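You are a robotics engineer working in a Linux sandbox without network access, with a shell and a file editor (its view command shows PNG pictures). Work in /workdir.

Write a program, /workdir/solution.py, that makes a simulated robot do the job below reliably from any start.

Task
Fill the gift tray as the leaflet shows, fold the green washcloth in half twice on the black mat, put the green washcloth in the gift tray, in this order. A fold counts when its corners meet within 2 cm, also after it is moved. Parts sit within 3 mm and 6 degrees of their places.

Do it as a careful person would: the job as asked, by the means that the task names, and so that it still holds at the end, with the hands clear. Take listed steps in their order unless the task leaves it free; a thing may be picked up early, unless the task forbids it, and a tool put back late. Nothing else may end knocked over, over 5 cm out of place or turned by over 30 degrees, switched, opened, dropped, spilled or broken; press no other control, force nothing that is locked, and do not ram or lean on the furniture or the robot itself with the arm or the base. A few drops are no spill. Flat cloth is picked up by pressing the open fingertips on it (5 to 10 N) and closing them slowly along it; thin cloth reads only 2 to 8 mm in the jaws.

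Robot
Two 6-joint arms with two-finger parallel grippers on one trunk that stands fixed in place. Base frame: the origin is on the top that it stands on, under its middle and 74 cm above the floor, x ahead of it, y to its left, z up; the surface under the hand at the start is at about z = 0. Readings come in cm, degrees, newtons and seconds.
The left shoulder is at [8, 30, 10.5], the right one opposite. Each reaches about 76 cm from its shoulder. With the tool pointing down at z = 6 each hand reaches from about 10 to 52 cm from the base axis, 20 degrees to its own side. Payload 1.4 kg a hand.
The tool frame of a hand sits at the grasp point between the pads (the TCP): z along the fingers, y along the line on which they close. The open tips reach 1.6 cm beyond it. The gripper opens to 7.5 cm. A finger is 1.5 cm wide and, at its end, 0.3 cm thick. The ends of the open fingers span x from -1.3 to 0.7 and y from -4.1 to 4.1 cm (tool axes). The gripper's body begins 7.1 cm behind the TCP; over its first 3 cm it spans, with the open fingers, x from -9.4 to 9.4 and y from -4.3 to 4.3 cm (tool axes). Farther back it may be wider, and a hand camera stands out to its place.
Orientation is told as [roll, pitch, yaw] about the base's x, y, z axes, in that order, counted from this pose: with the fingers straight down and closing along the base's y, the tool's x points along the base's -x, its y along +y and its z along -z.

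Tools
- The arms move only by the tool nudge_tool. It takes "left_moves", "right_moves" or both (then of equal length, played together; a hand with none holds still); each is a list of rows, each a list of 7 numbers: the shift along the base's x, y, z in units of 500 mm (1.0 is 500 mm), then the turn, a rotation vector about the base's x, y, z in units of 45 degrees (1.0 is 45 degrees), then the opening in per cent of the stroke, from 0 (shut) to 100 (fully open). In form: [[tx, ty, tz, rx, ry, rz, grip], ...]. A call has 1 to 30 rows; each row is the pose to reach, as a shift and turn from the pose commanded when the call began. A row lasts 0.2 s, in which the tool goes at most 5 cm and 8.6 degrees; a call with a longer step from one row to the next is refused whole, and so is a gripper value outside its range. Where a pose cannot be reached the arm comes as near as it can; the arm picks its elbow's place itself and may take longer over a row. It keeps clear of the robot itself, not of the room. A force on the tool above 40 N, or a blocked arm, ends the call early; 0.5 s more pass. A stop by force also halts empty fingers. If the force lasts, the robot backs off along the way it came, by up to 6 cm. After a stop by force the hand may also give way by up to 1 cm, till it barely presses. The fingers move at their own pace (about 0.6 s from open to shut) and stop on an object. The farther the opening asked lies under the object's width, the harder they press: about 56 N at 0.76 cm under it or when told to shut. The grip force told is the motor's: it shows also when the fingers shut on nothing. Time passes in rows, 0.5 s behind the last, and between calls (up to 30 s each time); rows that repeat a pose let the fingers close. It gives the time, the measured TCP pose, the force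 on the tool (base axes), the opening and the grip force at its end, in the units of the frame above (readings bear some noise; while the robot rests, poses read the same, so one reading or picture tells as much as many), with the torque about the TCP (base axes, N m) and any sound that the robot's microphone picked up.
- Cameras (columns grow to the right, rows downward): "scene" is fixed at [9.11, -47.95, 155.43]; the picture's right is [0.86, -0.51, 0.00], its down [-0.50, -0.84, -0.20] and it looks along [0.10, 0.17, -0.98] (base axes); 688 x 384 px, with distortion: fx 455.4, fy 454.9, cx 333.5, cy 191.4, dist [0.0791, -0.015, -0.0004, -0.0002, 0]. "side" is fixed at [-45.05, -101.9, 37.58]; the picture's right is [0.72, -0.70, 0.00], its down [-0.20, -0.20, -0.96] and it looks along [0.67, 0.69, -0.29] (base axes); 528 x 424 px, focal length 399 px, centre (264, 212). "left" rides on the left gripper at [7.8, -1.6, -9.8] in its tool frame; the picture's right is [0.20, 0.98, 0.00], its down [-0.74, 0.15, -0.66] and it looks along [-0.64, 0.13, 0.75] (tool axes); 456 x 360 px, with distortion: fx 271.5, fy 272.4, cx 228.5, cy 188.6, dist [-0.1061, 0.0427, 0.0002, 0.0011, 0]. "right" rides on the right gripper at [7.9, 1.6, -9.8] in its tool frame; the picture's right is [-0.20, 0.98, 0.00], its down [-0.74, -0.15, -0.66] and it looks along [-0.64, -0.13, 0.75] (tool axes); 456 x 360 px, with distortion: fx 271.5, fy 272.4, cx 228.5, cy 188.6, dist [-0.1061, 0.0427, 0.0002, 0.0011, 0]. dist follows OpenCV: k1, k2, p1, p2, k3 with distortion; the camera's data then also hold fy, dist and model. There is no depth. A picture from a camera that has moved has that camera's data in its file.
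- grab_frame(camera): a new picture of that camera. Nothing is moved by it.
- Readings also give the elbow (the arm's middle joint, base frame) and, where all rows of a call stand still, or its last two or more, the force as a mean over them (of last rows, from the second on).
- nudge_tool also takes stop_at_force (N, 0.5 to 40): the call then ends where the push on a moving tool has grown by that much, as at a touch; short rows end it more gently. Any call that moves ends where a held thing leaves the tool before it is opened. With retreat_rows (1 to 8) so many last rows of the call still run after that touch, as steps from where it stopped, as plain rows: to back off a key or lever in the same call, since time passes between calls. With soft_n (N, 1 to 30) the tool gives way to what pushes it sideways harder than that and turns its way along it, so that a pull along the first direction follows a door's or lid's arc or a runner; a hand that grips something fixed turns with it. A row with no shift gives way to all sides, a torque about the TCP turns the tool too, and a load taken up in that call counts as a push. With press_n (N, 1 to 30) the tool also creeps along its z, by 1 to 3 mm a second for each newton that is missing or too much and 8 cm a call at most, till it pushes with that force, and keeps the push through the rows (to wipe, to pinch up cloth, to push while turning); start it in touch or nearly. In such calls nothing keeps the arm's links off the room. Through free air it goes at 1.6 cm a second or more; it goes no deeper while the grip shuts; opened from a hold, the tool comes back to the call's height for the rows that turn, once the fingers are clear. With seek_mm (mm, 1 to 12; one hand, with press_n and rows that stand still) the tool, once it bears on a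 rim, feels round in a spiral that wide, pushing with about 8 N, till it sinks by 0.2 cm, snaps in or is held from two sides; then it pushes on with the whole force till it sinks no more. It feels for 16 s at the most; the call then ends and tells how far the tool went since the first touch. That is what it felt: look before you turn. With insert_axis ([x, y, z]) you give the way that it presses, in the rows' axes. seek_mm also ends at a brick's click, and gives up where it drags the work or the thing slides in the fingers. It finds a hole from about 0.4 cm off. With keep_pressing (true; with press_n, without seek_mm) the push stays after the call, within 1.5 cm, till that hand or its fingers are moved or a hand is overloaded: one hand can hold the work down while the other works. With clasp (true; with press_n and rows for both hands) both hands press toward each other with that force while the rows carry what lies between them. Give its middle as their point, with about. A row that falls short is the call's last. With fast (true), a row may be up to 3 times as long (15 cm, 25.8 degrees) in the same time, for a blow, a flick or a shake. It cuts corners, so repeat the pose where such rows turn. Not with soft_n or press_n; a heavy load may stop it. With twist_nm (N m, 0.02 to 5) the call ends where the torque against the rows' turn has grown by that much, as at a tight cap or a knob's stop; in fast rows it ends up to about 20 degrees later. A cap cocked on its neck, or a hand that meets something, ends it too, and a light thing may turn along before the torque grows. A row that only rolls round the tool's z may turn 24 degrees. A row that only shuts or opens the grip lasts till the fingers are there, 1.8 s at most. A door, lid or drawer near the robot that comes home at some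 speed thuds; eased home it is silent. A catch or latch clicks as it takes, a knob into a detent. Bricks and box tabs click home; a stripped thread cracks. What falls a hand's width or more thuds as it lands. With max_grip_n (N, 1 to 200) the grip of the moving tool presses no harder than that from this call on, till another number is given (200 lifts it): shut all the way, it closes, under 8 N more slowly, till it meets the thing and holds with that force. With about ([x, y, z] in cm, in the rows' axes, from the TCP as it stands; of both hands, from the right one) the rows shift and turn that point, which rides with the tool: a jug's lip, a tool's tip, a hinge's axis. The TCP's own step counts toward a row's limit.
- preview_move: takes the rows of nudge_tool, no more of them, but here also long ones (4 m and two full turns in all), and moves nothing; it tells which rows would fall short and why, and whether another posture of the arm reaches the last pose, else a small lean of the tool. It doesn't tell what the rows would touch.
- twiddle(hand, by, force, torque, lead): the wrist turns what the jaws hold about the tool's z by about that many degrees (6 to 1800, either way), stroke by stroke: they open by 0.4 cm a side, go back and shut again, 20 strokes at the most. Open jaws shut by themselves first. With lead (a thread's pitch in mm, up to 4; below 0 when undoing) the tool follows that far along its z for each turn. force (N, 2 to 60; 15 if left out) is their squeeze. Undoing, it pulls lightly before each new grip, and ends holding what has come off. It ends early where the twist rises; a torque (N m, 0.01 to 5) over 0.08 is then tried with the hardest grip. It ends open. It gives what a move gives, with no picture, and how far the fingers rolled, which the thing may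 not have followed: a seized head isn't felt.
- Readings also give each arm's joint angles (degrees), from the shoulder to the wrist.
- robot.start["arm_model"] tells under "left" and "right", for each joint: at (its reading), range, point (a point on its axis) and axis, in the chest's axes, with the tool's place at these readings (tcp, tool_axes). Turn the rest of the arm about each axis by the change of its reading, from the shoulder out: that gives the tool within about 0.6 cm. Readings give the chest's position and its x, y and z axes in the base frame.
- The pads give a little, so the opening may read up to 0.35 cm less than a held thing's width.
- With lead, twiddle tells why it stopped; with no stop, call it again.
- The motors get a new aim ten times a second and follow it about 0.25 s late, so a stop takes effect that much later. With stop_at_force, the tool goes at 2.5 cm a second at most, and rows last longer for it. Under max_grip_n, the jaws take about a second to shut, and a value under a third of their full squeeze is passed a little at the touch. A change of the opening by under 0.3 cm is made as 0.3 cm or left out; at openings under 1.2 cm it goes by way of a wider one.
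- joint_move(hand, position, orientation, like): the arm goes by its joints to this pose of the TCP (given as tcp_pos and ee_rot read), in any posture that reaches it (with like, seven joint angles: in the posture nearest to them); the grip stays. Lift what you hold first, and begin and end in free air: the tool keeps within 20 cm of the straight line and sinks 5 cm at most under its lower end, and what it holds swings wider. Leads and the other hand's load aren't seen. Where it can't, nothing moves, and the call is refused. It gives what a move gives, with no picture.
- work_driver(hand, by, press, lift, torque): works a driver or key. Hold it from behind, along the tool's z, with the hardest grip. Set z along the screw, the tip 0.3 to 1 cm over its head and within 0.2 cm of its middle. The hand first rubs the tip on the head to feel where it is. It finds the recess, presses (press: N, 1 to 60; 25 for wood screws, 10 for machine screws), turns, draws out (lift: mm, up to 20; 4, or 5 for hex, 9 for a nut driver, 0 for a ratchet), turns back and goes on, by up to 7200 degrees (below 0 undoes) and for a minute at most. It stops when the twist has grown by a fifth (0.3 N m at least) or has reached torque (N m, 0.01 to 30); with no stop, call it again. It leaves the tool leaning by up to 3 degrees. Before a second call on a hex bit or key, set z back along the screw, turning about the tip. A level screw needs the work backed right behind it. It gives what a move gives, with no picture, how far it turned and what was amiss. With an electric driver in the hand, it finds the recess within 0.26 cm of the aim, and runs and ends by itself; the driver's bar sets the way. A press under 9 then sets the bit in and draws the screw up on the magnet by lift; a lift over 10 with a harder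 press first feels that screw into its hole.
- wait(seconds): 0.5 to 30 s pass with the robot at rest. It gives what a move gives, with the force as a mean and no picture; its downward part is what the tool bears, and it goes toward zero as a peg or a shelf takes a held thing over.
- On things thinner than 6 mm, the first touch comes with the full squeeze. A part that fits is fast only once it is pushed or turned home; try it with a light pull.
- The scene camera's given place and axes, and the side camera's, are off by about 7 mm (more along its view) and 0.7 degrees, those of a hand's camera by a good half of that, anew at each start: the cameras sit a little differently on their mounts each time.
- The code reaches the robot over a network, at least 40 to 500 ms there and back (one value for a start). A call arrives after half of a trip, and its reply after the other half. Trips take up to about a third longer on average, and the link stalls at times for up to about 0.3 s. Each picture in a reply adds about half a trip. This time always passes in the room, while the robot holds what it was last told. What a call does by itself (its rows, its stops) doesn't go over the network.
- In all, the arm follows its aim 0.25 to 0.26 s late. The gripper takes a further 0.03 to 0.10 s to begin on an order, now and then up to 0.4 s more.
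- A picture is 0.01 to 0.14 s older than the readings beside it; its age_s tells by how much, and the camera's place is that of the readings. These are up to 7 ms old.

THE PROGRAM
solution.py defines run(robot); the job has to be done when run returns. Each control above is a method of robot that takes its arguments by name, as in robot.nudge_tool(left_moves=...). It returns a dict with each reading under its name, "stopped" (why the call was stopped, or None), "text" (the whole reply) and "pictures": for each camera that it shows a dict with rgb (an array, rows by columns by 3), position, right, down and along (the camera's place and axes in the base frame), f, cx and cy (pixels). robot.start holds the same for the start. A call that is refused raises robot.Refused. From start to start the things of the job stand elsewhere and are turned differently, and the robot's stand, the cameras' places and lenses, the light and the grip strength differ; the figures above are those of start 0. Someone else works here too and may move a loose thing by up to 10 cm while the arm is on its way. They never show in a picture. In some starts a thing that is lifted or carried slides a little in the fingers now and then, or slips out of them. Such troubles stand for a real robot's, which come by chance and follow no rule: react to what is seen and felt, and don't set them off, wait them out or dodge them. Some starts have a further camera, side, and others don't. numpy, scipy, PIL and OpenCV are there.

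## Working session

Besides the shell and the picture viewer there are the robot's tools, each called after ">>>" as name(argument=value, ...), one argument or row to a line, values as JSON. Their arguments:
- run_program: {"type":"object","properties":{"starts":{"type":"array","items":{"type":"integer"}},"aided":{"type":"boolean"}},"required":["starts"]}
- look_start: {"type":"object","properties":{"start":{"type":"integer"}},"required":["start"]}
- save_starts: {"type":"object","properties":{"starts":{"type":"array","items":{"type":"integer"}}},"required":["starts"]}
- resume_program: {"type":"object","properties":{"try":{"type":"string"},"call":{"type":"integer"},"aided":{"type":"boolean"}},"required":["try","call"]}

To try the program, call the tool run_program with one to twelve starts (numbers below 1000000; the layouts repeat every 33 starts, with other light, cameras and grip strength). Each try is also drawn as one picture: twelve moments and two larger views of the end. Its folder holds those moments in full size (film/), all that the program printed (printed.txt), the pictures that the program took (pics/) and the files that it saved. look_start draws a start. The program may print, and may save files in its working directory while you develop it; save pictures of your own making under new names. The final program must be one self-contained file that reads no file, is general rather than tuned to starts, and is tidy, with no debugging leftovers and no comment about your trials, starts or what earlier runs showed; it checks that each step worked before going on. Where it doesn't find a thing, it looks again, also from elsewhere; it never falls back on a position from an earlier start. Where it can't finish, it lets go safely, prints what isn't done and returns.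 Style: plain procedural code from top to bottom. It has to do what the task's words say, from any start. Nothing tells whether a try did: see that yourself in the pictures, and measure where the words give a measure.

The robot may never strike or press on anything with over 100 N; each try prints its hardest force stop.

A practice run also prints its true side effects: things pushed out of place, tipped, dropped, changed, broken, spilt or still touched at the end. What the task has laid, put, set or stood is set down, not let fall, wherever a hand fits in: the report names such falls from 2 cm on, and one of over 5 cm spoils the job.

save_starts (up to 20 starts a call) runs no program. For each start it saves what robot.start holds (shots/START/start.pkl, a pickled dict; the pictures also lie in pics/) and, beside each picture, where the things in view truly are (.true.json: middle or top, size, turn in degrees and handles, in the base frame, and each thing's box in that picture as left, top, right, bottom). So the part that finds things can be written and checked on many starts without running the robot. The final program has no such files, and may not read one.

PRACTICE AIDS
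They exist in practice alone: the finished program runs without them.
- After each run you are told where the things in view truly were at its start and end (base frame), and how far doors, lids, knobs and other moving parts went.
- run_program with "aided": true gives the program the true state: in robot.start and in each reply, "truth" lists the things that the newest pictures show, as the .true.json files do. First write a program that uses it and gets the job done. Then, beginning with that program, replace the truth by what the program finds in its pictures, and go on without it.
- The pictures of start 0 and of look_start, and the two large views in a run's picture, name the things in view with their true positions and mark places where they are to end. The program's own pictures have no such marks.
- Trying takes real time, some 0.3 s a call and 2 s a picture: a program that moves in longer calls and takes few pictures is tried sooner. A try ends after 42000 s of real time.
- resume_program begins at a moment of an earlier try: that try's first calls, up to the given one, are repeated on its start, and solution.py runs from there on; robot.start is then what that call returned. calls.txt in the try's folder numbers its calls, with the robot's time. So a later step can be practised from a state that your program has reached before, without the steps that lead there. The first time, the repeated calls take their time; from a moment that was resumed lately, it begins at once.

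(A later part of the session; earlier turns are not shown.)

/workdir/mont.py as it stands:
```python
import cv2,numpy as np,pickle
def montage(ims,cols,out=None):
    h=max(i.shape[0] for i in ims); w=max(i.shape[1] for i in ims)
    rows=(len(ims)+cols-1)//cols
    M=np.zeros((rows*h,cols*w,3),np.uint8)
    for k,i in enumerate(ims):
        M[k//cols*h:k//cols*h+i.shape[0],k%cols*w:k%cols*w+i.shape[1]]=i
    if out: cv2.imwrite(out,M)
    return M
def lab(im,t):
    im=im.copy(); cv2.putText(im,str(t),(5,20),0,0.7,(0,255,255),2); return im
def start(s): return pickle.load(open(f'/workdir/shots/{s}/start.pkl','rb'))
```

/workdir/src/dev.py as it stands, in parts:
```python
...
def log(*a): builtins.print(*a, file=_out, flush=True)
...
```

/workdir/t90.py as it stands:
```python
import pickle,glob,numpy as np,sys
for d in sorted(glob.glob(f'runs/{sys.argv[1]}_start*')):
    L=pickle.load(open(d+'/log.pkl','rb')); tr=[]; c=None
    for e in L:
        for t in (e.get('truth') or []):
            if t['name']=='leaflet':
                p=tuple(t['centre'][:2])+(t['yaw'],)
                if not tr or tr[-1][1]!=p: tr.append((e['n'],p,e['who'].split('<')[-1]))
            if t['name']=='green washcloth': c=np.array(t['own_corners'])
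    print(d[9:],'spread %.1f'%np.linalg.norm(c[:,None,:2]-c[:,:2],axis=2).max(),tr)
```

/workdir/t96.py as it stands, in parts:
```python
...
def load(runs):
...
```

>>> run_program(
  starts=[3003,3004,3005,3006,3007,3008,3009,3010,3011,3012,3013,3014],
  aided=true,
)

```text
start 3003: the program ran to its end; ended at 149 s after 87 calls; force stops 0; side effects: none; picture: runs/043_start3003/film.png
truly, at the start (base frame, cm): votive glass middle [7.7, -47.7, 1.8], turned 134.0 degrees; pink votive candle middle [33.8, -69.8, 3.4], turned -14.0 degrees; votive glass middle [26.7, -51.7, 1.8], turned -12.0 degrees; cream votive candle middle [0.6, -60.6, 3.4], turned -79.0 degrees; votive glass middle [47.1, -71.1, 1.8], turned 94.0 degrees; purple votive candle middle [42.2, -52.3, 3.4], turned -54.0 degrees; votive glass middle [55.6, -55.0, 1.8], turned 164.0 degrees; blue votive candle middle [17.2, -70.5, 3.4], turned 107.0 degrees; green washcloth middle [29.9, 1.4, 0.6], its own corners [[14.9, 15.6, 0.6], [15.6, -12.5, 0.6], [44.0, -12.3, 0.6], [43.3, 15.8, 0.6]], 100% lying open; black mat top [29.8, 1.5, 0.3], turned -90.0 degrees; gift tray top [28.8, -28.4, 0.6], turned -90.0 degrees; probe thermometer middle [9.4, -80.0, 0.9], turned 0.0 degrees; jar lid middle [12.2, -88.8, 8.4], turned -150.0 degrees; candle jar middle [12.2, -88.8, 4.5], turned -150.0 degrees; gift tray middle [28.8, -32.0, 1.4], turned -90.0 degrees; copper tray middle [9.5, -89.5, 0.7], turned -88.0 degrees
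truly, at the end (base frame, cm): votive glass middle [7.7, -47.7, 1.8], turned 134.0 degrees; pink votive candle middle [33.8, -69.8, 3.4], turned -14.0 degrees; votive glass middle [26.7, -51.7, 1.8], turned -12.0 degrees; cream votive candle middle [0.6, -60.6, 3.4], turned -79.0 degrees; votive glass middle [47.1, -71.1, 1.8], turned 94.0 degrees; purple votive candle middle [42.2, -52.3, 3.4], turned -54.0 degrees; votive glass middle [55.6, -55.0, 1.8], turned 164.0 degrees; blue votive candle middle [17.2, -70.5, 3.4], turned 107.0 degrees; green washcloth middle [28.8, -27.4, 2.0], its own corners [[23.6, -33.9, 3.5], [23.7, -34.6, 0.9], [23.3, -35.1, 1.3], [23.6, -35.2, 1.9]], 27% lying open; black mat top [29.8, 1.5, 0.3], turned -90.0 degrees; gift tray top [28.8, -28.4, 0.6], turned -90.0 degrees; gift tray middle [28.8, -32.0, 1.4], turned -90.0 degrees; leaflet middle [56.3, -24.7, 13.3], turned -91.0 degrees; candle lid middle [72.8, -39.0, 8.2], turned 110.0 degrees; finished candle middle [72.8, -39.0, 4.3], turned 110.0 degrees

start 3004: the program ran to its end; ended at 143 s after 91 calls; force stops 0; side effects: none; picture: runs/043_start3004/film.png
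truly, at the start (base frame, cm): votive glass middle [18.6, -61.1, 1.8], turned -178.0 degrees; pink votive candle middle [31.1, -53.9, 3.4], turned 78.0 degrees; votive glass middle [23.5, -53.9, 1.8], turned -2.0 degrees; cream votive candle middle [37.6, -67.9, 3.4], turned 59.0 degrees; votive glass middle [4.7, -63.2, 1.8], turned 134.0 degrees; purple votive candle middle [21.5, -70.1, 3.4], turned 135.0 degrees; votive glass middle [49.9, -67.6, 1.8], turned 126.0 degrees; blue votive candle middle [44.4, -54.1, 3.4], turned 150.0 degrees; green washcloth middle [29.9, 1.4, 0.6], its own corners [[14.9, 15.6, 0.6], [15.6, -12.5, 0.6], [44.0, -12.3, 0.6], [43.3, 15.8, 0.6]], 100% lying open; black mat top [29.8, 1.5, 0.3], turned -90.0 degrees; gift tray top [28.8, -28.4, 0.6], turned -90.0 degrees; probe thermometer middle [9.4, -80.0, 0.9], turned 0.0 degrees; jar lid middle [12.2, -88.8, 8.4], turned -150.0 degrees; candle jar middle [12.2, -88.8, 4.5], turned -150.0 degrees; copper tray middle [9.5, -89.5, 0.7], turned -88.0 degrees; plastic beaker middle [4.9, -90.0, 3.5], turned -58.0 degrees
truly, at the end (base frame, cm): votive glass middle [18.6, -61.1, 1.8], turned -178.0 degrees; pink votive candle middle [31.1, -53.9, 3.4], turned 78.0 degrees; votive glass middle [23.5, -53.9, 1.8], turned -2.0 degrees; cream votive candle middle [37.6, -67.9, 3.4], turned 59.0 degrees; votive glass middle [4.7, -63.2, 1.8], turned 134.0 degrees; purple votive candle middle [21.5, -70.1, 3.4], turned 135.0 degrees; votive glass middle [49.9, -67.6, 1.8], turned 126.0 degrees; blue votive candle middle [44.4, -54.1, 3.4], turned 150.0 degrees; green washcloth middle [28.5, -27.1, 2.0], its own corners [[24.2, -33.6, 4.3], [23.8, -34.9, 0.9], [23.5, -35.3, 1.4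], [23.4, -34.9, 2.3]], 26% lying open; black mat top [29.8, 1.5, 0.3], turned -90.0 degrees; gift tray top [28.8, -28.4, 0.6], turned -90.0 degrees; gift tray middle [28.8, -32.0, 1.4], turned -90.0 degrees; leaflet middle [56.7, -25.0, 13.3], turned -90.0 degrees; candle lid middle [72.8, -39.0, 8.2], turned 110.0 degrees; finished candle middle [72.8, -39.0, 4.3], turned 110.0 degrees

start 3005: the program ran to its end; ended at 148 s after 90 calls; force stops 0; side effects: none; picture: runs/043_start3005/film.png
truly, at the start (base frame, cm): votive glass middle [9.1, -58.2, 1.8], turned 98.0 degrees; pink votive candle middle [1.6, -66.6, 3.4], turned 9.0 degrees; votive glass middle [25.5, -62.6, 1.8], turned -44.0 degrees; cream votive candle middle [17.4, -52.9, 3.4], turned 138.0 degrees; votive glass middle [48.6, -56.4, 1.8], turned -52.0 degrees; purple votive candle middle [42.6, -66.8, 3.4], turned -61.0 degrees; votive glass middle [38.4, -51.4, 1.8], turned 173.0 degrees; blue votive candle middle [29.7, -54.4, 3.4], turned 44.0 degrees; green washcloth middle [29.9, 1.4, 0.6], its own corners [[14.9, 15.6, 0.6], [15.6, -12.5, 0.6], [44.0, -12.3, 0.6], [43.3, 15.8, 0.6]], 100% lying open; black mat top [29.8, 1.5, 0.3], turned -90.0 degrees; gift tray top [28.8, -28.4, 0.6], turned -90.0 degrees; probe thermometer middle [9.4, -80.0, 0.9], turned 0.0 degrees; jar lid middle [12.2, -88.8, 8.4], turned -150.0 degrees; candle jar middle [12.2, -88.8, 4.5], turned -150.0 degrees; copper tray middle [9.5, -89.5, 0.7], turned -88.0 degrees; plastic beaker middle [4.9, -90.0, 3.5], turned -58.0 degrees
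truly, at the end (base frame, cm): votive glass middle [9.1, -58.2, 1.8], turned 98.0 degrees; pink votive candle middle [1.6, -66.6, 3.4], turned 9.0 degrees; votive glass middle [25.5, -62.6, 1.8], turned -44.0 degrees; cream votive candle middle [17.4, -52.9, 3.4], turned 138.0 degrees; votive glass middle [48.6, -56.4, 1.8], turned -52.0 degrees; purple votive candle middle [42.6, -66.8, 3.4], turned -61.0 degrees; votive glass middle [38.4, -51.4, 1.8], turned 173.0 degrees; blue votive candle middle [29.7, -54.4, 3.4], turned 44.0 degrees; green washcloth middle [28.8, -27.6, 1.8], its own corners [[23.2, -34.0, 3.5], [23.5, -34.7, 0.9], [23.2, -35.2, 1.3], [23.4, -35.5, 1.8]], 26% lying open; black mat top [29.8, 1.5, 0.3], turned -90.0 degrees; gift tray top [28.8, -28.4, 0.6], turned -90.0 degrees; gift tray middle [28.8, -32.0, 1.4], turned -90.0 degrees; leaflet middle [56.7, -25.0, 13.3], turned -90.0 degrees; candle lid middle [72.8, -39.0, 8.2], turned 110.0 degrees; finished candle middle [72.8, -39.0, 4.3], turned 110.0 degrees

start 3006: the program ran to its end; ended at 137 s after 90 calls; force stops 0; side effects: none; picture: runs/043_start3006/film.png
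truly, at the start (base frame, cm): votive glass middle [23.8, -60.1, 1.8], turned -84.0 degrees; pink votive candle middle [26.3, -72.8, 3.4], turned 73.0 degrees; votive glass middle [16.4, -54.8, 1.8], turned -17.0 degrees; cream votive candle middle [4.7, -43.8, 3.4], turned -159.0 degrees; votive glass middle [38.2, -68.9, 1.8], turned -93.0 degrees; purple votive candle middle [31.1, -50.9, 3.4], turned 126.0 degrees; votive glass middle [59.6, -54.2, 1.8], turned -100.0 degrees; blue votive candle middle [13.4, -63.0, 3.4], turned 2.0 degrees; green washcloth middle [29.9, 1.4, 0.6], its own corners [[14.9, 15.6, 0.6], [15.6, -12.5, 0.6], [44.0, -12.3, 0.6], [43.3, 15.8, 0.6]], 100% lying open; black mat top [29.8, 1.5, 0.3], turned -90.0 degrees; gift tray top [28.8, -28.4, 0.6], turned -90.0 degrees; gift tray middle [28.8, -32.0, 1.4], turned -90.0 degrees; leaflet middle [56.7, -25.0, 13.3], turned -90.0 degrees; candle lid middle [72.8, -39.0, 8.2], turned 110.0 degrees; finished candle middle [72.8, -39.0, 4.3], turned 110.0 degrees; hot plate plug middle [76.2, 23.0, 6.2], turned 90.0 degrees
truly, at the end (base frame, cm): votive glass middle [23.8, -60.1, 1.8], turned -84.0 degrees; pink votive candle middle [26.3, -72.8, 3.4], turned 73.0 degrees; votive glass middle [16.4, -54.8, 1.8], turned -17.0 degrees; cream votive candle middle [4.7, -43.8, 3.4], turned -159.0 degrees; votive glass middle [38.2, -68.9, 1.8], turned -93.0 degrees; purple votive candle middle [31.1, -50.9, 3.4], turned 126.0 degrees; votive glass middle [59.6, -54.2, 1.8], turned -100.0 degrees; blue votive candle middle [13.4, -63.0, 3.4], turned 2.0 degrees; green washcloth middle [28.6, -26.8, 2.1], its own corners [[24.5, -33.6, 3.4], [24.2, -34.5, 0.9], [23.9, -35.4, 1.1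], [24.1, -35.3, 1.7]], 26% lying open; black mat top [29.8, 1.5, 0.3], turned -90.0 degrees; gift tray top [28.8, -28.4, 0.6], turned -90.0 degrees; gift tray middle [28.8, -32.0, 1.4], turned -90.0 degrees; leaflet middle [56.7, -25.0, 13.3], turned -90.0 degrees; candle lid middle [72.8, -39.0, 8.2], turned 110.0 degrees; finished candle middle [72.8, -39.0, 4.3], turned 110.0 degrees

start 3007: the program ran to its end; ended at 142 s after 90 calls; force stops 0; side effects: none; picture: runs/043_start3007/film.png
truly, at the start (base frame, cm): votive glass middle [38.4, -58.1, 1.8], turned 178.0 degrees; pink votive candle middle [18.3, -58.5, 3.4], turned -116.0 degrees; votive glass middle [27.6, -54.5, 1.8], turned 91.0 degrees; cream votive candle middle [10.5, -67.3, 3.4], turned 68.0 degrees; votive glass middle [32.3, -68.3, 1.8], turned -134.0 degrees; purple votive candle middle [0.5, -45.8, 3.4], turned 48.0 degrees; votive glass middle [49.9, -64.0, 1.8], turned 133.0 degrees; blue votive candle middle [46.8, -55.6, 3.4], turned -12.0 degrees; green washcloth middle [29.9, 1.4, 0.6], its own corners [[14.9, 15.6, 0.6], [15.6, -12.5, 0.6], [44.0, -12.3, 0.6], [43.3, 15.8, 0.6]], 100% lying open; black mat top [29.8, 1.5, 0.3], turned -90.0 degrees; gift tray top [28.8, -28.4, 0.6], turned -90.0 degrees; probe thermometer middle [9.4, -80.0, 0.9], turned 0.0 degrees; jar lid middle [12.2, -88.8, 8.4], turned -150.0 degrees; candle jar middle [12.2, -88.8, 4.5], turned -150.0 degrees; gift tray middle [28.8, -32.0, 1.4], turned -90.0 degrees; copper tray middle [9.5, -89.5, 0.7], turned -88.0 degrees
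truly, at the end (base frame, cm): votive glass middle [38.4, -58.1, 1.8], turned 178.0 degrees; pink votive candle middle [18.3, -58.5, 3.4], turned -116.0 degrees; votive glass middle [27.6, -54.5, 1.8], turned 91.0 degrees; cream votive candle middle [10.5, -67.3, 3.4], turned 68.0 degrees; votive glass middle [32.3, -68.3, 1.8], turned -134.0 degrees; purple votive candle middle [0.5, -45.8, 3.4], turned 48.0 degrees; votive glass middle [49.9, -64.0, 1.8], turned 133.0 degrees; blue votive candle middle [46.8, -55.6, 3.4], turned -12.0 degrees; green washcloth middle [29.2, -27.6, 1.8], its own corners [[23.6, -33.9, 3.5], [23.7, -34.7, 0.9], [23.5, -35.1, 1.3], [23.6, -35.4, 1.8]], 26% lying open; black mat top [29.8, 1.5, 0.3], turned -90.0 degrees; gift tray top [28.8, -28.4, 0.6], turned -90.0 degrees; gift tray middle [28.8, -32.0, 1.4], turned -90.0 degrees; leaflet middle [56.7, -25.0, 13.3], turned -90.0 degrees; candle lid middle [72.8, -39.0, 8.2], turned 110.0 degrees; finished candle middle [72.8, -39.0, 4.3], turned 110.0 degrees

start 3008: the program ran to its end; ended at 180 s after 93 calls; force stops 0; side effects: none; picture: runs/043_start3008/film.png
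truly, at the start (base frame, cm): votive glass middle [11.6, -52.6, 1.8], turned 13.0 degrees; pink votive candle middle [46.2, -62.8, 3.4], turned 101.0 degrees; votive glass middle [7.1, -68.6, 1.8], turned 125.0 degrees; cream votive candle middle [4.0, -57.5, 3.4], turned -178.0 degrees; votive glass middle [36.8, -61.2, 1.8], turned -93.0 degrees; purple votive candle middle [43.3, -51.9, 3.4], turned -59.0 degrees; votive glass middle [28.4, -51.6, 1.8], turned -54.0 degrees; blue votive candle middle [36.7, -68.7, 3.4], turned -7.0 degrees; green washcloth middle [29.9, 1.4, 0.6], its own corners [[14.9, 15.6, 0.6], [15.6, -12.5, 0.6], [44.0, -12.3, 0.6], [43.3, 15.8, 0.6]], 100% lying open; black mat top [29.8, 1.5, 0.3], turned -90.0 degrees; gift tray top [28.8, -28.4, 0.6], turned -90.0 degrees; probe thermometer middle [9.4, -80.0, 0.9], turned 0.0 degrees; jar lid middle [12.2, -88.8, 8.4], turned -150.0 degrees; candle jar middle [12.2, -88.8, 4.5], turned -150.0 degrees; copper tray middle [9.5, -89.5, 0.7], turned -88.0 degrees; plastic beaker middle [4.9, -90.0, 3.5], turned -58.0 degrees
truly, at the end (base frame, cm): votive glass middle [11.6, -52.6, 1.8], turned 13.0 degrees; pink votive candle middle [46.2, -62.8, 3.4], turned 101.0 degrees; votive glass middle [7.1, -68.6, 1.8], turned 125.0 degrees; cream votive candle middle [4.0, -57.5, 3.4], turned -178.0 degrees; votive glass middle [36.8, -61.2, 1.8], turned -93.0 degrees; purple votive candle middle [43.3, -51.9, 3.4], turned -59.0 degrees; votive glass middle [28.4, -51.6, 1.8], turned -54.0 degrees; blue votive candle middle [36.7, -68.7, 3.4], turned -7.0 degrees; green washcloth middle [29.1, -27.2, 2.0], its own corners [[24.1, -33.9, 3.2], [24.0, -35.1, 0.9], [23.6, -35.0, 1.5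], [24.3, -35.4, 1.9]], 27% lying open; black mat top [29.8, 1.5, 0.3], turned -90.0 degrees; gift tray top [28.8, -28.4, 0.6], turned -90.0 degrees; gift tray middle [28.8, -32.0, 1.4], turned -90.0 degrees; leaflet middle [56.7, -25.0, 13.3], turned -90.0 degrees

start 3009: the program ran to its end; ended at 142 s after 89 calls; force stops 0; side effects: none; picture: runs/043_start3009/film.png
truly, at the start (base frame, cm): votive glass middle [4.0, -52.3, 1.8], turned -139.0 degrees; pink votive candle middle [17.9, -57.4, 3.4], turned 171.0 degrees; votive glass middle [14.0, -69.7, 1.8], turned -167.0 degrees; cream votive candle middle [30.6, -65.8, 3.4], turned -22.0 degrees; votive glass middle [45.8, -52.8, 1.8], turned 134.0 degrees; purple votive candle middle [41.5, -61.1, 3.4], turned -179.0 degrees; votive glass middle [59.2, -58.8, 1.8], turned 82.0 degrees; blue votive candle middle [33.8, -53.7, 3.4], turned 147.0 degrees; green washcloth middle [29.9, 1.4, 0.6], its own corners [[14.9, 15.6, 0.6], [15.6, -12.5, 0.6], [44.0, -12.3, 0.6], [43.3, 15.8, 0.6]], 100% lying open; black mat top [29.8, 1.5, 0.3], turned -90.0 degrees; gift tray top [28.8, -28.4, 0.6], turned -90.0 degrees; probe thermometer middle [9.4, -80.0, 0.9], turned 0.0 degrees; jar lid middle [12.2, -88.8, 8.4], turned -150.0 degrees; candle jar middle [12.2, -88.8, 4.5], turned -150.0 degrees; copper tray middle [9.5, -89.5, 0.7], turned -88.0 degrees; plastic beaker middle [4.9, -90.0, 3.5], turned -58.0 degrees
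truly, at the end (base frame, cm): votive glass middle [4.0, -52.3, 1.8], turned -139.0 degrees; pink votive candle middle [17.9, -57.4, 3.4], turned 171.0 degrees; votive glass middle [14.0, -69.7, 1.8], turned -167.0 degrees; cream votive candle middle [30.6, -65.8, 3.4], turned -22.0 degrees; votive glass middle [45.8, -52.8, 1.8], turned 134.0 degrees; purple votive candle middle [41.5, -61.1, 3.4], turned -179.0 degrees; votive glass middle [59.2, -58.8, 1.8], turned 82.0 degrees; blue votive candle middle [33.8, -53.7, 3.4], turned 147.0 degrees; green washcloth middle [29.1, -27.3, 2.0], its own corners [[24.2, -33.1, 3.3], [23.7, -34.6, 0.9], [23.0, -34.8, 1.4], [23.4, -34.9, 2.1]], 27% lying open; black mat top [29.8, 1.5, 0.3], turned -90.0 degrees; gift tray top [28.8, -28.4, 0.6], turned -90.0 degrees; gift tray middle [28.8, -32.0, 1.4], turned -90.0 degrees; leaflet middle [56.4, -25.6, 13.3], turned -91.0 degrees; candle lid middle [72.8, -39.0, 8.2], turned 110.0 degrees

start 3010: the program ran to its end; ended at 176 s after 91 calls; force stops 0; side effects: none; picture: runs/043_start3010/film.png
truly, at the start (base frame, cm): votive glass middle [7.6, -49.4, 1.8], turned 15.0 degrees; pink votive candle middle [24.3, -59.5, 3.4], turned -118.0 degrees; votive glass middle [12.1, -61.0, 1.8], turned 4.0 degrees; cream votive candle middle [12.7, -69.1, 3.4], turned -143.0 degrees; votive glass middle [36.8, -55.9, 1.8], turned 22.0 degrees; purple votive candle middle [45.4, -64.7, 3.4], turned 74.0 degrees; votive glass middle [44.8, -55.3, 1.8], turned 179.0 degrees; blue votive candle middle [32.1, -69.5, 3.4], turned -28.0 degrees; green washcloth middle [29.9, 1.4, 0.6], its own corners [[14.9, 15.6, 0.6], [15.6, -12.5, 0.6],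 [44.0, -12.3, 0.6], [43.3, 15.8, 0.6]], 100% lying open; black mat top [29.8, 1.5, 0.3], turned -90.0 degrees; gift tray top [28.8, -28.4, 0.6], turned -90.0 degrees; probe thermometer middle [9.4, -80.0, 0.9], turned 0.0 degrees; jar lid middle [12.2, -88.8, 8.4], turned -150.0 degrees; candle jar middle [12.2, -88.8, 4.5], turned -150.0 degrees; copper tray middle [9.5, -89.5, 0.7], turned -88.0 degrees; plastic beaker middle [4.9, -90.0, 3.5], turned -58.0 degrees
truly, at the end (base frame, cm): votive glass middle [7.6, -49.4, 1.8], turned 15.0 degrees; pink votive candle middle [24.3, -59.5, 3.4], turned -118.0 degrees; votive glass middle [12.1, -61.0, 1.8], turned 4.0 degrees; cream votive candle middle [12.7, -69.1, 3.4], turned -143.0 degrees; votive glass middle [36.8, -55.9, 1.8], turned 22.0 degrees; purple votive candle middle [45.4, -64.7, 3.4], turned 74.0 degrees; votive glass middle [44.8, -55.3, 1.8], turned 179.0 degrees; blue votive candle middle [32.1, -69.5, 3.4], turned -28.0 degrees; green washcloth middle [28.8, -27.4, 2.0], its own corners [[23.4, -34.4, 3.3], [23.8, -34.9, 0.9], [24.0, -35.5, 1.2], [23.9, -35.5, 1.8]], 26% lying open; black mat top [29.8, 1.5, 0.3], turned -90.0 degrees; gift tray top [28.8, -28.4, 0.6], turned -90.0 degrees; gift tray middle [28.8, -32.0, 1.4], turned -90.0 degrees; leaflet middle [56.7, -25.0, 13.3], turned -90.0 degrees

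start 3011: the program ran to its end; ended at 160 s after 90 calls; force stops 0; side effects: none; picture: runs/043_start3011/film.png
truly, at the start (base frame, cm): votive glass middle [23.3, -69.3, 1.8], turned -24.0 degrees; pink votive candle middle [9.8, -55.6, 3.4], turned 87.0 degrees; votive glass middle [25.9, -51.5, 1.8], turned 64.0 degrees; cream votive candle middle [0.4, -43.3, 3.4], turned 121.0 degrees; votive glass middle [1.1, -61.5, 1.8], turned 84.0 degrees; purple votive candle middle [34.1, -51.8, 3.4], turned 17.0 degrees; votive glass middle [48.1, -71.1, 1.8], turned 167.0 degrees; blue votive candle middle [41.9, -56.6, 3.4], turned -45.0 degrees; green washcloth middle [29.9, 1.4, 0.6], its own corners [[14.9, 15.6, 0.6], [15.6, -12.5, 0.6], [44.0, -12.3, 0.6], [43.3, 15.8, 0.6]], 100% lying open; black mat top [29.8, 1.5, 0.3], turned -90.0 degrees; gift tray top [28.8, -28.4, 0.6], turned -90.0 degrees; probe thermometer middle [9.4, -80.0, 0.9], turned 0.0 degrees; jar lid middle [12.2, -88.8, 8.4], turned -150.0 degrees; candle jar middle [12.2, -88.8, 4.5], turned -150.0 degrees; gift tray middle [28.8, -32.0, 1.4], turned -90.0 degrees; copper tray middle [9.5, -89.5, 0.7], turned -88.0 degrees
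truly, at the end (base frame, cm): votive glass middle [23.3, -69.3, 1.8], turned -24.0 degrees; pink votive candle middle [9.8, -55.6, 3.4], turned 87.0 degrees; votive glass middle [25.9, -51.5, 1.8], turned 64.0 degrees; cream votive candle middle [0.4, -43.3, 3.4], turned 121.0 degrees; votive glass middle [1.1, -61.5, 1.8], turned 84.0 degrees; purple votive candle middle [34.1, -51.8, 3.4], turned 17.0 degrees; votive glass middle [48.1, -71.1, 1.8], turned 167.0 degrees; blue votive candle middle [41.9, -56.6, 3.4], turned -45.0 degrees; green washcloth middle [28.7, -27.6, 1.9], its own corners [[23.0, -33.4, 3.0], [23.0, -34.6, 0.9], [23.4, -35.4, 1.4], [23.0, -35.3, 2.1]], 27% lying open; black mat top [29.8, 1.5, 0.3], turned -90.0 degrees; gift tray top [28.8, -28.4, 0.6], turned -90.0 degrees; gift tray middle [28.8, -32.0, 1.4], turned -90.0 degrees; leaflet middle [56.7, -25.0, 13.3], turned -90.0 degrees; candle lid middle [72.8, -39.0, 8.2], turned 110.0 degrees

start 3012: the program ran to its end; ended at 131 s after 87 calls; force stops 0; side effects: none; picture: runs/043_start3012/film.png
truly, at the start (base frame, cm): votive glass middle [5.9, -63.2, 1.8], turned -97.0 degrees; pink votive candle middle [30.2, -59.1, 3.4], turned -178.0 degrees; votive glass middle [33.0, -66.5, 1.8], turned -140.0 degrees; cream votive candle middle [4.7, -43.1, 3.4], turned -55.0 degrees; votive glass middle [2.0, -52.2, 1.8], turned 96.0 degrees; purple votive candle middle [40.8, -68.4, 3.4], turned -91.0 degrees; votive glass middle [45.3, -53.0, 1.8], turned 72.0 degrees; blue votive candle middle [17.1, -56.5, 3.4], turned 179.0 degrees; green washcloth middle [29.9, 1.4, 0.6], its own corners [[14.9, 15.6, 0.6], [15.6, -12.5, 0.6], [44.0,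 -12.3, 0.6], [43.3, 15.8, 0.6]], 100% lying open; black mat top [29.8, 1.5, 0.3], turned -90.0 degrees; gift tray top [28.8, -28.4, 0.6], turned -90.0 degrees; gift tray middle [28.8, -32.0, 1.4], turned -90.0 degrees; leaflet middle [56.7, -25.0, 13.3], turned -90.0 degrees; candle lid middle [72.8, -39.0, 8.2], turned 110.0 degrees; finished candle middle [72.8, -39.0, 4.3], turned 110.0 degrees; waxed wick middle [72.0, -55.9, 6.5], turned 90.0 degrees
truly, at the end (base frame, cm): votive glass middle [5.9, -63.2, 1.8], turned -97.0 degrees; pink votive candle middle [30.2, -59.1, 3.4], turned -178.0 degrees; votive glass middle [33.0, -66.5, 1.8], turned -140.0 degrees; cream votive candle middle [4.7, -43.1, 3.4], turned -55.0 degrees; votive glass middle [2.0, -52.2, 1.8], turned 96.0 degrees; purple votive candle middle [40.8, -68.4, 3.4], turned -91.0 degrees; votive glass middle [45.3, -53.0, 1.8], turned 72.0 degrees; blue votive candle middle [17.1, -56.5, 3.4], turned 179.0 degrees; green washcloth middle [29.0, -27.2, 2.0], its own corners [[23.4, -34.3, 3.2], [24.0, -34.4, 0.9], [23.5, -35.0, 1.3], [23.9, -35.1, 1.9]], 26% lying open; black mat top [29.8, 1.5, 0.3], turned -90.0 degrees; gift tray top [28.8, -28.4, 0.6], turned -90.0 degrees; gift tray middle [28.8, -32.0, 1.4], turned -90.0 degrees; leaflet middle [56.7, -25.0, 13.3], turned -90.0 degrees; candle lid middle [72.8, -39.0, 8.2], turned 110.0 degrees; finished candle middle [72.8, -39.0, 4.3], turned 110.0 degrees

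start 3013: the program ran to its end; ended at 169 s after 92 calls; force stops 0; side effects: none; picture: runs/043_start3013/film.png
truly, at the start (base frame, cm): votive glass middle [20.8, -64.0, 1.8], turned 147.0 degrees; pink votive candle middle [41.6, -61.8, 3.4], turned -100.0 degrees; votive glass middle [16.6, -54.9, 1.8], turned -114.0 degrees; cream votive candle middle [6.9, -48.9, 3.4], turned 20.0 degrees; votive glass middle [30.2, -51.2, 1.8], turned -49.0 degrees; purple votive candle middle [63.3, -56.8, 3.4], turned 91.0 degrees; votive glass middle [47.2, -53.3, 1.8], turned -33.0 degrees; blue votive candle middle [32.9, -65.4, 3.4], turned 155.0 degrees; green washcloth middle [29.9, 1.4, 0.6], its own corners [[14.9, 15.6, 0.6], [15.6, -12.5, 0.6], [44.0, -12.3, 0.6], [43.3, 15.8, 0.6]], 100% lying open; black mat top [29.8, 1.5, 0.3], turned -90.0 degrees; gift tray top [28.8, -28.4, 0.6], turned -90.0 degrees; probe thermometer middle [9.4, -80.0, 0.9], turned 0.0 degrees; jar lid middle [12.2, -88.8, 8.4], turned -150.0 degrees; candle jar middle [12.2, -88.8, 4.5], turned -150.0 degrees; copper tray middle [9.5, -89.5, 0.7], turned -88.0 degrees; plastic beaker middle [4.9, -90.0, 3.5], turned -58.0 degrees
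truly, at the end (base frame, cm): votive glass middle [20.8, -64.0, 1.8], turned 147.0 degrees; pink votive candle middle [41.6, -61.8, 3.4], turned -100.0 degrees; votive glass middle [16.6, -54.9, 1.8], turned -114.0 degrees; cream votive candle middle [6.9, -48.9, 3.4], turned 20.0 degrees; votive glass middle [30.2, -51.2, 1.8], turned -49.0 degrees; purple votive candle middle [63.3, -56.8, 3.4], turned 91.0 degrees; votive glass middle [47.2, -53.3, 1.8], turned -33.0 degrees; blue votive candle middle [32.9, -65.4, 3.4], turned 155.0 degrees; green washcloth middle [29.4, -27.2, 1.8], its own corners [[24.2, -34.3, 3.4], [23.9, -34.6, 0.9], [23.6, -34.3, 1.5], [24.5, -35.2, 1.7]], 27% lying open; black mat top [29.8, 1.5, 0.3], turned -90.0 degrees; gift tray top [28.8, -28.4, 0.6], turned -90.0 degrees; gift tray middle [28.8, -32.0, 1.4], turned -90.0 degrees; leaflet middle [56.7, -25.0, 13.3], turned -90.0 degrees; candle lid middle [72.8, -39.0, 8.2], turned 110.0 degrees; finished candle middle [72.8, -39.0, 4.3], turned 110.0 degrees

start 3014: the program ran to its end; ended at 154 s after 90 calls; force stops 0; side effects: none; picture: runs/043_start3014/film.png
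truly, at the start (base frame, cm): votive glass middle [45.0, -70.2, 1.8], turned -4.0 degrees; pink votive candle middle [39.4, -58.7, 3.4], turned -59.0 degrees; votive glass middle [5.5, -47.8, 1.8], turned -130.0 degrees; cream votive candle middle [37.5, -51.3, 3.4], turned 83.0 degrees; votive glass middle [15.1, -52.8, 1.8], turned -149.0 degrees; purple votive candle middle [30.7, -61.0, 3.4], turned 167.0 degrees; votive glass middle [28.1, -71.2, 1.8], turned -75.0 degrees; blue votive candle middle [11.9, -64.5, 3.4], turned 26.0 degrees; green washcloth middle [30.2, 0.7, 0.6], its own corners [[14.9, 14.6, 0.6], [16.2, -13.5, 0.6], [44.6, -12.7, 0.6], [43.3, 15.4, 0.6]], 100% lying open; black mat top [29.8, 1.5, 0.3], turned -90.0 degrees; gift tray top [28.8, -28.4, 0.6], turned -90.0 degrees; probe thermometer middle [9.4, -80.0, 0.9], turned 0.0 degrees; jar lid middle [12.2, -88.8, 8.4], turned -150.0 degrees; candle jar middle [12.2, -88.8, 4.5], turned -150.0 degrees; gift tray middle [28.8, -32.0, 1.4], turned -90.0 degrees; copper tray middle [9.5, -89.5, 0.7], turned -88.0 degrees
truly, at the end (base frame, cm): votive glass middle [45.0, -70.2, 1.8], turned -4.0 degrees; pink votive candle middle [39.4, -58.7, 3.4], turned -59.0 degrees; votive glass middle [5.5, -47.8, 1.8], turned -130.0 degrees; cream votive candle middle [37.5, -51.3, 3.4], turned 83.0 degrees; votive glass middle [15.1, -52.8, 1.8], turned -149.0 degrees; purple votive candle middle [30.7, -61.0, 3.4], turned 167.0 degrees; votive glass middle [28.1, -71.2, 1.8], turned -75.0 degrees; blue votive candle middle [11.9, -64.5, 3.4], turned 26.0 degrees; green washcloth middle [28.6, -27.1, 2.1], its own corners [[24.0, -33.9, 3.4], [24.2, -34.6, 0.9], [23.6, -35.3, 1.2],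 [24.0, -35.4, 1.8]], 25% lying open; black mat top [29.8, 1.5, 0.3], turned -90.0 degrees; gift tray top [28.8, -28.4, 0.6], turned -90.0 degrees; gift tray middle [28.8, -32.0, 1.4], turned -90.0 degrees; leaflet middle [56.7, -25.0, 13.3], turned -90.0 degrees; candle lid middle [72.8, -39.0, 8.2], turned 110.0 degrees; finished candle middle [72.8, -39.0, 4.3], turned 110.0 degrees
```

```bash
cd /workdir; python3 sm.py 043 c | cut -c1-200; python3 t96.py 043 2>/dev/null| grep -v "^ *\[" ; python3 t90.py 043 2>&1 | tail -30
```

```text
3003 0.8 g0.34/0.54 F1(-0.3 -1.1|0.1 -0.3) g0.85 [0.5 0.6|-0.1 -0.4|-0.1 -0.3]=1.2 g1.16 [-0.1 0.7|-0.4 -0.5|-0.1 -0.6]=1.3
3004 0.0 g0.33/0.37 F1(-0.9 -1.5|-0.1 -0.1) g0.81 [0.9 2.2|-0.2 -0.1|-0.6 0.6]=2.5 g1.11 [0.4 1.3|-0.3 -0.4|-0.4 0.0]=1.8
3005 0.8 g0.53/0.37 F1(-0.4 -1.4|-0.1 0.3) g0.87 [0.5 1.0|-0.2 0.3|-0.1 0.0]=1.2 g1.15 [-0.3 0.7|-0.3 -0.5|-0.1 -0.8]=1.5
3006 0.0 g0.34/0.36 F1(-0.4 -1.3|0.0 -0.4) g0.8 [0.9 1.2|-0.1 -0.4|0.0 -0.2]=1.9 g1.23 [0.3 0.9|-0.3 -0.9|-0.1 -0.8]=1.9
3007 0.8 g0.33/0.53 F1(-0.2 -1.5|-0.2 0.3) g0.76 [0.6 1.2|-0.1 0.3|0.0 0.0]=1.3 g1.12 [-0.1 0.8|-0.2 -0.4|-0.1 -0.7]=1.5
3008 0.0 g0.34/0.6 F1(-0.1 -1.3|-0.2 0.1) g0.72 [0.7 1.2|-0.2 0.1|0.1 -0.2]=1.5 g1.16 [0.1 1.2|-0.4 0.1|0.3 -0.3]=1.5
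3009 0.8 g0.34/0.36 F1(-0.4 -1.4|0.0 -0.2) g0.76 [1.0 1.5|-0.1 -0.2|-0.2 0.0]=2.0 g1.12 [0.5 1.5|-0.7 -0.2|-0.3 -0.3]=2.1
3010 0.0 g0.34/0.36 F1(-0.1 -1.4|0.6 -0.2) g0.84 [0.4 0.8|0.5 -0.2|0.2 -0.3]=1.1 g1.11 [-0.4 0.5|0.2 -0.6|0.1 -0.6]=1.3
3011 0.8 g0.33/0.56 F1(-0.7 -1.8|0.6 -0.4) g0.79 [0.4 1.0|0.3 -0.5|-0.3 0.1]=1.5 g1.12 [0.0 1.2|0.4 -0.8|0.0 -0.7]=2.0
3012 0.0 g0.36/0.54 F1(-0.2 -1.6|0.0 0.0) g0.68 [0.4 0.6|-0.1 0.0|0.0 -0.2]=0.9 g1.16 [-0.6 0.1|-0.5 -0.6|-0.1 -0.7]=0.9
3013 0.8 g0.53/0.35 F1(-0.2 -1.5|0.1 0.2) g0.6 [0.6 0.5|-0.1 0.2|0.4 -0.5]=1.0 g1.12 [0.3 0.3|-0.3 0.3|0.6 -0.6]=1.3
3014 0.0 g0.34/0.36 F1(-0.4 -1.5|0.0 -0.2) g0.78 [0.8 1.1|-0.1 -0.2|-0.1 -0.3]=1.7 g1.15 [-0.2 0.7|-0.6 -0.7|-0.2 -0.8]=1.5
shifted False 12
   F1: c3-c0  c2-c1 | F2: c0 c2 c3 spread | end: c0 c2 c3 spread
mean [-0.36 -1.44  0.07 -0.07  0.64  1.07 -0.04 -0.09 -0.06 -0.11  1.49 -0.01  0.83 -0.28 -0.43 -0.03 -0.57  1.55]
sd   [0.23 0.17 0.26 0.24 0.21 0.44 0.21 0.26 0.24 0.27 0.46 0.33 0.4  0.3  0.34 0.26 0.24 0.33]
min  [-0.9  -1.8  -0.2  -0.4   0.4   0.5  -0.2  -0.5  -0.6  -0.5   0.89 -0.6   0.1  -0.7  -0.9  -0.4  -0.8   0.94]
max  [-0.1  -1.1   0.6   0.3   1.    2.2   0.5   0.3   0.4   0.6   2.55  0.5   1.5   0.4   0.3   0.6   0.    2.08]
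end c0-c3 [0.03 1.4 ] [0.42 0.32]
F2 c0-c3 [0.7  1.18] [0.37 0.26]
start3003 spread 1.3 [(2, (56.3, -24.7, -91.0), 'cloth_only')]
start3004 spread 1.8 [(2, (56.7, -25.0, -90.0), 'cloth_only')]
start3005 spread 1.5 [(2, (56.7, -25.0, -90.0), 'cloth_only')]
start3006 spread 1.9 [(2, (56.7, -25.0, -90.0), 'cloth_only')]
start3007 spread 1.5 [(2, (56.7, -25.0, -90.0), 'cloth_only')]
start3008 spread 1.5 [(2, (56.7, -25.0, -90.0), 'cloth_only')]
start3009 spread 2.1 [(2, (56.4, -25.6, -91.0), 'cloth_only')]
start3010 spread 1.3 [(2, (56.7, -25.0, -90.0), 'cloth_only')]
start3011 spread 2.0 [(2, (56.7, -25.0, -90.0), 'cloth_only')]
start3012 spread 0.9 [(2, (56.7, -25.0, -90.0), 'cloth_only')]
start3013 spread 1.3 [(2, (56.7, -25.0, -90.0), 'cloth_only')]
start3014 spread 1.5 [(2, (56.7, -25.0, -90.0), 'cloth_only')]
```

```bash
cd /workdir && python3 sm.py 014 c | cut -c1-260; cat src/x8.py | head -70; cat cv.py | head -30
```

```text
3 f2 1 tr 2 g0.34/0.36 F1(-0.2 -0.8|0.0 -0.3) g0.7 [0.5 0.3|-0.3 -0.4|0.0 -0.8]=1.2 g1.12 [-0.2 0.4|-0.2 -0.7|0.1 -0.9]=1.3 
      WIPE 5 z 2.1 went [ 0.  -0.3 -0.3] moved [ 0.3 -0.7  0.1 -0.4  0.2 -0.5  0.3 -0.5]
10 f2 0 tr 0 g0.34/0.34 F1(-0.1 -0.8|0.0 -0.3) g0.95 [0.2 0.2|-0.2 0.0|0.2 -1.3]=1.5 g1.04 [-0.4 -0.7|-0.5 -0.7|-0.1 -2.0]=2.0 
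      WIPE 2 z 2.9 went [ 0.3 -1.3 -0.6] moved [ 0.5 -1.3  0.5 -1.3  0.4 -1.4  0.7 -1.3]
11 f2 1 tr 1 g0.52/0.48 F1(-0.1 -0.9|-0.2 0.0) g0.64 [0.4 0.4|-0.5 0.1|0.2 -0.8]=1.2 g1.22 [-0.8 -1.3|-1.4 -1.2|-0.4 -2.2]=2.2 
      WIPE 5 z 2.2 went [ 0.1 -0.4 -0.3] moved [ 0.2 -0.9  0.2 -0.6  0.  -0.7  0.2 -0.7]
13 f2 2 tr 2 PRINT not done: the glass is not in its place g0.36/0.32 F1(0.0 -1.0|0.5 0.2) g0.76 [0.0 0.1|0.3 0.1|-0.2 -0.6]=0.9 g1.12 [-0.6 0.1|-0.2 0.2|-0.1 -0.6]=0.9 
      WIPE 2 z 2.4 went [ 0.2 -0.3 -0.5] moved [ 0.2 -0.7  0.3 -0.7  0.4 -0.7  0.3 -0.7]
14 f2 2 tr 0 g0.35/0.57 F1(0.0 -0.8|0.1 -0.4) g0.76 [0.2 0.0|-0.2 -0.4|-0.1 -0.9]=0.9 g0.92 [-0.7 -1.0|-0.6 -1.3|-0.5 -1.7]=1.8 
      WIPE 2 z 3.0 went [ 0.2 -1.1 -0.5] moved [ 0.6 -1.1  0.5 -1.   0.6 -1.1  0.6 -1. ]
15 f2 3 tr 1 g0.36/0.55 F1(-0.2 -0.9|0.0 -0.3) g0.72 [0.1 -0.7|-0.2 0.0|-0.4 -1.7]=1.7 g0.82 [-1.3 -0.3|-0.8 0.1|-0.9 -1.4]=1.7 
      WIPE 5 z 2.4 went [ 0.1 -0.5 -0.3] moved [ 0.4 -0.9  0.3 -0.8  0.4 -1.   0.5 -0.9]
16 f2 0 tr 2 g0.34/0.37 F1(-0.1 -1.0|0.2 -0.6) g0.7 [0.2 0.2|-0.2 0.0|-0.1 -1.3]=1.5 g1.14 [-0.1 0.5|-0.3 0.2|0.2 -0.9]=1.4 
      WIPE 2 z 2.9 went [ 0.3 -1.3 -0.6] moved [ 0.6 -1.3  0.5 -1.2  0.6 -1.3  0.6 -1.3]
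17 f2 1 tr 0 g0.54/0.62 F1(0.1 -1.1|0.2 -0.4) g0.76 [0.5 0.4|-0.2 -0.1|0.3 -0.8]=1.2 g1.19 [0.2 0.8|-0.4 0.2|0.8 -0.9]=1.8 
      WIPE 5 z 2.1 went [ 0.1 -0.5 -0.3] moved [ 0.3 -0.7  0.2 -0.5  0.3 -0.5  0.3 -0.4]
18 f2 2 tr 1 g0.35/0.37 F1(0.0 -0.9|0.0 -0.4) g0.75 [0.1 -0.2|-0.2 -0.5|-0.5 -0.7]=0.9 g1.2 [-0.5 -1.0|-0.5 -1.4|-0.6 -1.8]=1.9 
      WIPE 2 z 2.8 went [ 0.2 -1.3 -0.5] moved [ 0.7 -1.5  0.1 -0.4  0.8 -1.4  0.8 -1.4]
19 f2 3 tr 0 g0.59/0.26 g0.36/0.26 g0.65/0.26 g0.58/0.37 F1(0.0 -1.0|0.1 0.1) g0.77 [0.4 -0.5|0.2 0.0|0.3 -1.8]=1.8 g0.88 [2.0 -3.9|2.2 -2.9|2.5 -4.6]=5.2 
      WIPE 5 z 2.2 went [ 0.2 -0.2 -0.4] moved [ 0.  -0.6 -0.1 -0.5  0.  -0.5 -0.1 -0.5]
20 f2 3 tr 2 g0.36/0.36 F1(-0.3 -0.9|0.0 -0.4) g0.84 [0.3 -0.8|-0.3 -0.2|-0.3 -1.7]=1.7 g1.0 [-0.6 -1.0|-0.5 -0.8|-0.2 -1.7]=1.7 
      WIPE 5 z 2.0 went [ 0.1 -0.3 -0.2] moved [ 0.3 -0.5  0.2 -0.4  0.1 -0.5  0.2 -0.5]
24 f2 0 tr 1 g0.62/0.34 F1(0.0 -0.9|0.6 0.0) g0.71 [0.3 0.5|0.1 -0.1|0.1 -0.5]=1.0 g1.08 [-0.7 0.7|-0.5 -0.1|-0.1 -0.3]=1.2 
      WIPE 2 z 2.4 went [ 0.4 -0.4 -0.5] moved [ 0.1 -0.5  0.  -0.4  0.2 -0.4  0.1 -0.4]
ORDER = [10, 11, 13, 19, 24, 3, 14, 15, 16, 17, 18, 20]
def own(): return np.array(true('green washcloth')[0]['own_corners'])
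def rel(c): return (c[[0, 2, 3]] - c[1])[:, :2].ravel().round(1)
def wipe(hand, point, way, length, force):
    yaw = np.degrees(np.arctan2(way[1], way[0])) + 90
    travel({hand: eased(hand, [tool_pose(point + (TIP + 2) * UP, yaw, 5)])[0]}, 0.0); view = look(hand); register(view); a = own()
    follow({hand: [aim(view, tool_pose(point + (TIP + .6) * UP, yaw, 5))]}); press_down([hand], force, 6); p = tips_of(hand)
    nudge({hand: rows_for(np.eye(4), make_pose(np.linspace(0, length, 7)[1:, None] * way, np.eye(3)), 0.0)}, press_n=force, insert_axis=DOWN); q = tips_of(hand)
    follow({hand: eased(hand, [shifted(hand_pose(hand), 7 * UP)])}, step=2); look(hand)
    log('WIPE', force, 'z %.1f' % p[2], 'went', (q - p).round(1), 'moved', (own() - a)[:, :2].ravel().round(1))
def MAIN(robot):
    n = ORDER.index(START)
    vars(PINCHES[2]).update([dict(lead=0, depth=4.3), dict(lead=-.1, depth=4.3), dict(lead=0, depth=3.6), dict(lead=0, depth=5.1)][n % 4])
    vars(PINCHES[4]).update([dict(), dict(lead=0), dict(lead=0.05, force=4, depth=5.2, tilt=22)][n % 3])
    log('VARIANT f2', n % 4, 'tr', n % 3)
    start_up(robot)
    try:
        find_tray_and_mat(); fill_tray()
    except GiveUp as reason: print('not done:', reason)
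    except Exception: log(traceback.format_exc())
    corners = put_in_tray(second_fold(first_fold(see_cloth(on_mat(CORNER_SIGNS * CLOTH_SIZE / 2 + UP * MAT_SIZE[2]), 1))))
    ahead, left = axes_of(corners); hand = nearest_hand(corners[1]); work_alone(hand)
    wipe(hand, corners[1] * [1, 1, 0] + 3 * ahead + (4, 7)[n // 2 % 2] * left + 2.8 * UP, -left, 1.5, (2, 5)[n % 2])
    rest(SIDE); look('scene')
# cv.py cams(comma) tagfilter(regex) cols dirs... -> v/a.png
import sys,re
from mont import *; from geo import *
def crop(c,P,half,size=380):
    q=proj(c,P); d=(np.array(P)-c['position'])@c['along']; h=half*c['f']/d
    M=np.array([[size/2/h,0,size/2-q[0]*size/2/h],[0,size/2/h,size/2-q[1]*size/2/h]])
    return cv2.warpAffine(np.ascontiguousarray(c['rgb'][...,::-1]),M,(size,size),flags=cv2.INTER_CUBIC)
if __name__=='__main__':
  ims=[]; n=int(sys.argv[3]); W=min(456,1900//n)
  for d in sys.argv[4:]:
    for e in pickle.load(open(f'{d}/log.pkl','rb')):
        if e['kind']=='pic' and e['cam'] in sys.argv[1].split(',') and re.search(sys.argv[2],e['tag']+' '+e['who']+' #%d '%e['n']):
            c=e['pic']; s=d.split('start')[1]; y0=31 if int(s.split('_')[0])%33 in(13,19,24) else 1
            im=crop(c,[30,y0-(14 if re.search('tr|END',e['tag']) else 0),3],22,W)[W//10:W-W//9] if e['cam'] in('scene','side') else cv2.resize(c['rgb'][::-1,::-1,::-1],(W,W*360//456),interpolation=cv2.INTER_AREA)
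            ims.append(lab(im,s+' '+(e['tag'] or '#%d'%e['n'])))
  montage(ims,n,'v/a.png')
```

```bash
cd /workdir && cat > t98.py <<'EOF'
import sys,re,pickle
from mont import *
ims=[]
for d in sys.argv[1:]:
    L=[e for e in pickle.load(open(f'runs/{d}/log.pkl','rb')) if e['kind']=='pic']
    pick=[]
    f2=[k for k,e in enumerate(L) if 'second_fold' in e['who'] or ('fold_over' in e['who'])]
    dv=[k for k,e in enumerate(L) if e['who'].startswith('dev_look')]
    # last dev looks: F2 held, F2 down, T held, aloft, laid, opened
    pick=dv[-6:-4]+[k for k,e in enumerate(L) if e['who'].startswith('hover')][-1:]+dv[-1:]+[len(L)-1]
    for k in pick:
        e=L[k]; ims.append(lab(cv2.resize(e['pic']['rgb'][::-1,::-1,::-1],(380,300),interpolation=cv2.INTER_AREA),d[-4:]+' '+e['who'][:28]))
montage(ims,5,'v/a.png')
EOF
python3 t98.py 043_start3004 043_start3009 043_start3012
```

```text
(no output)
```

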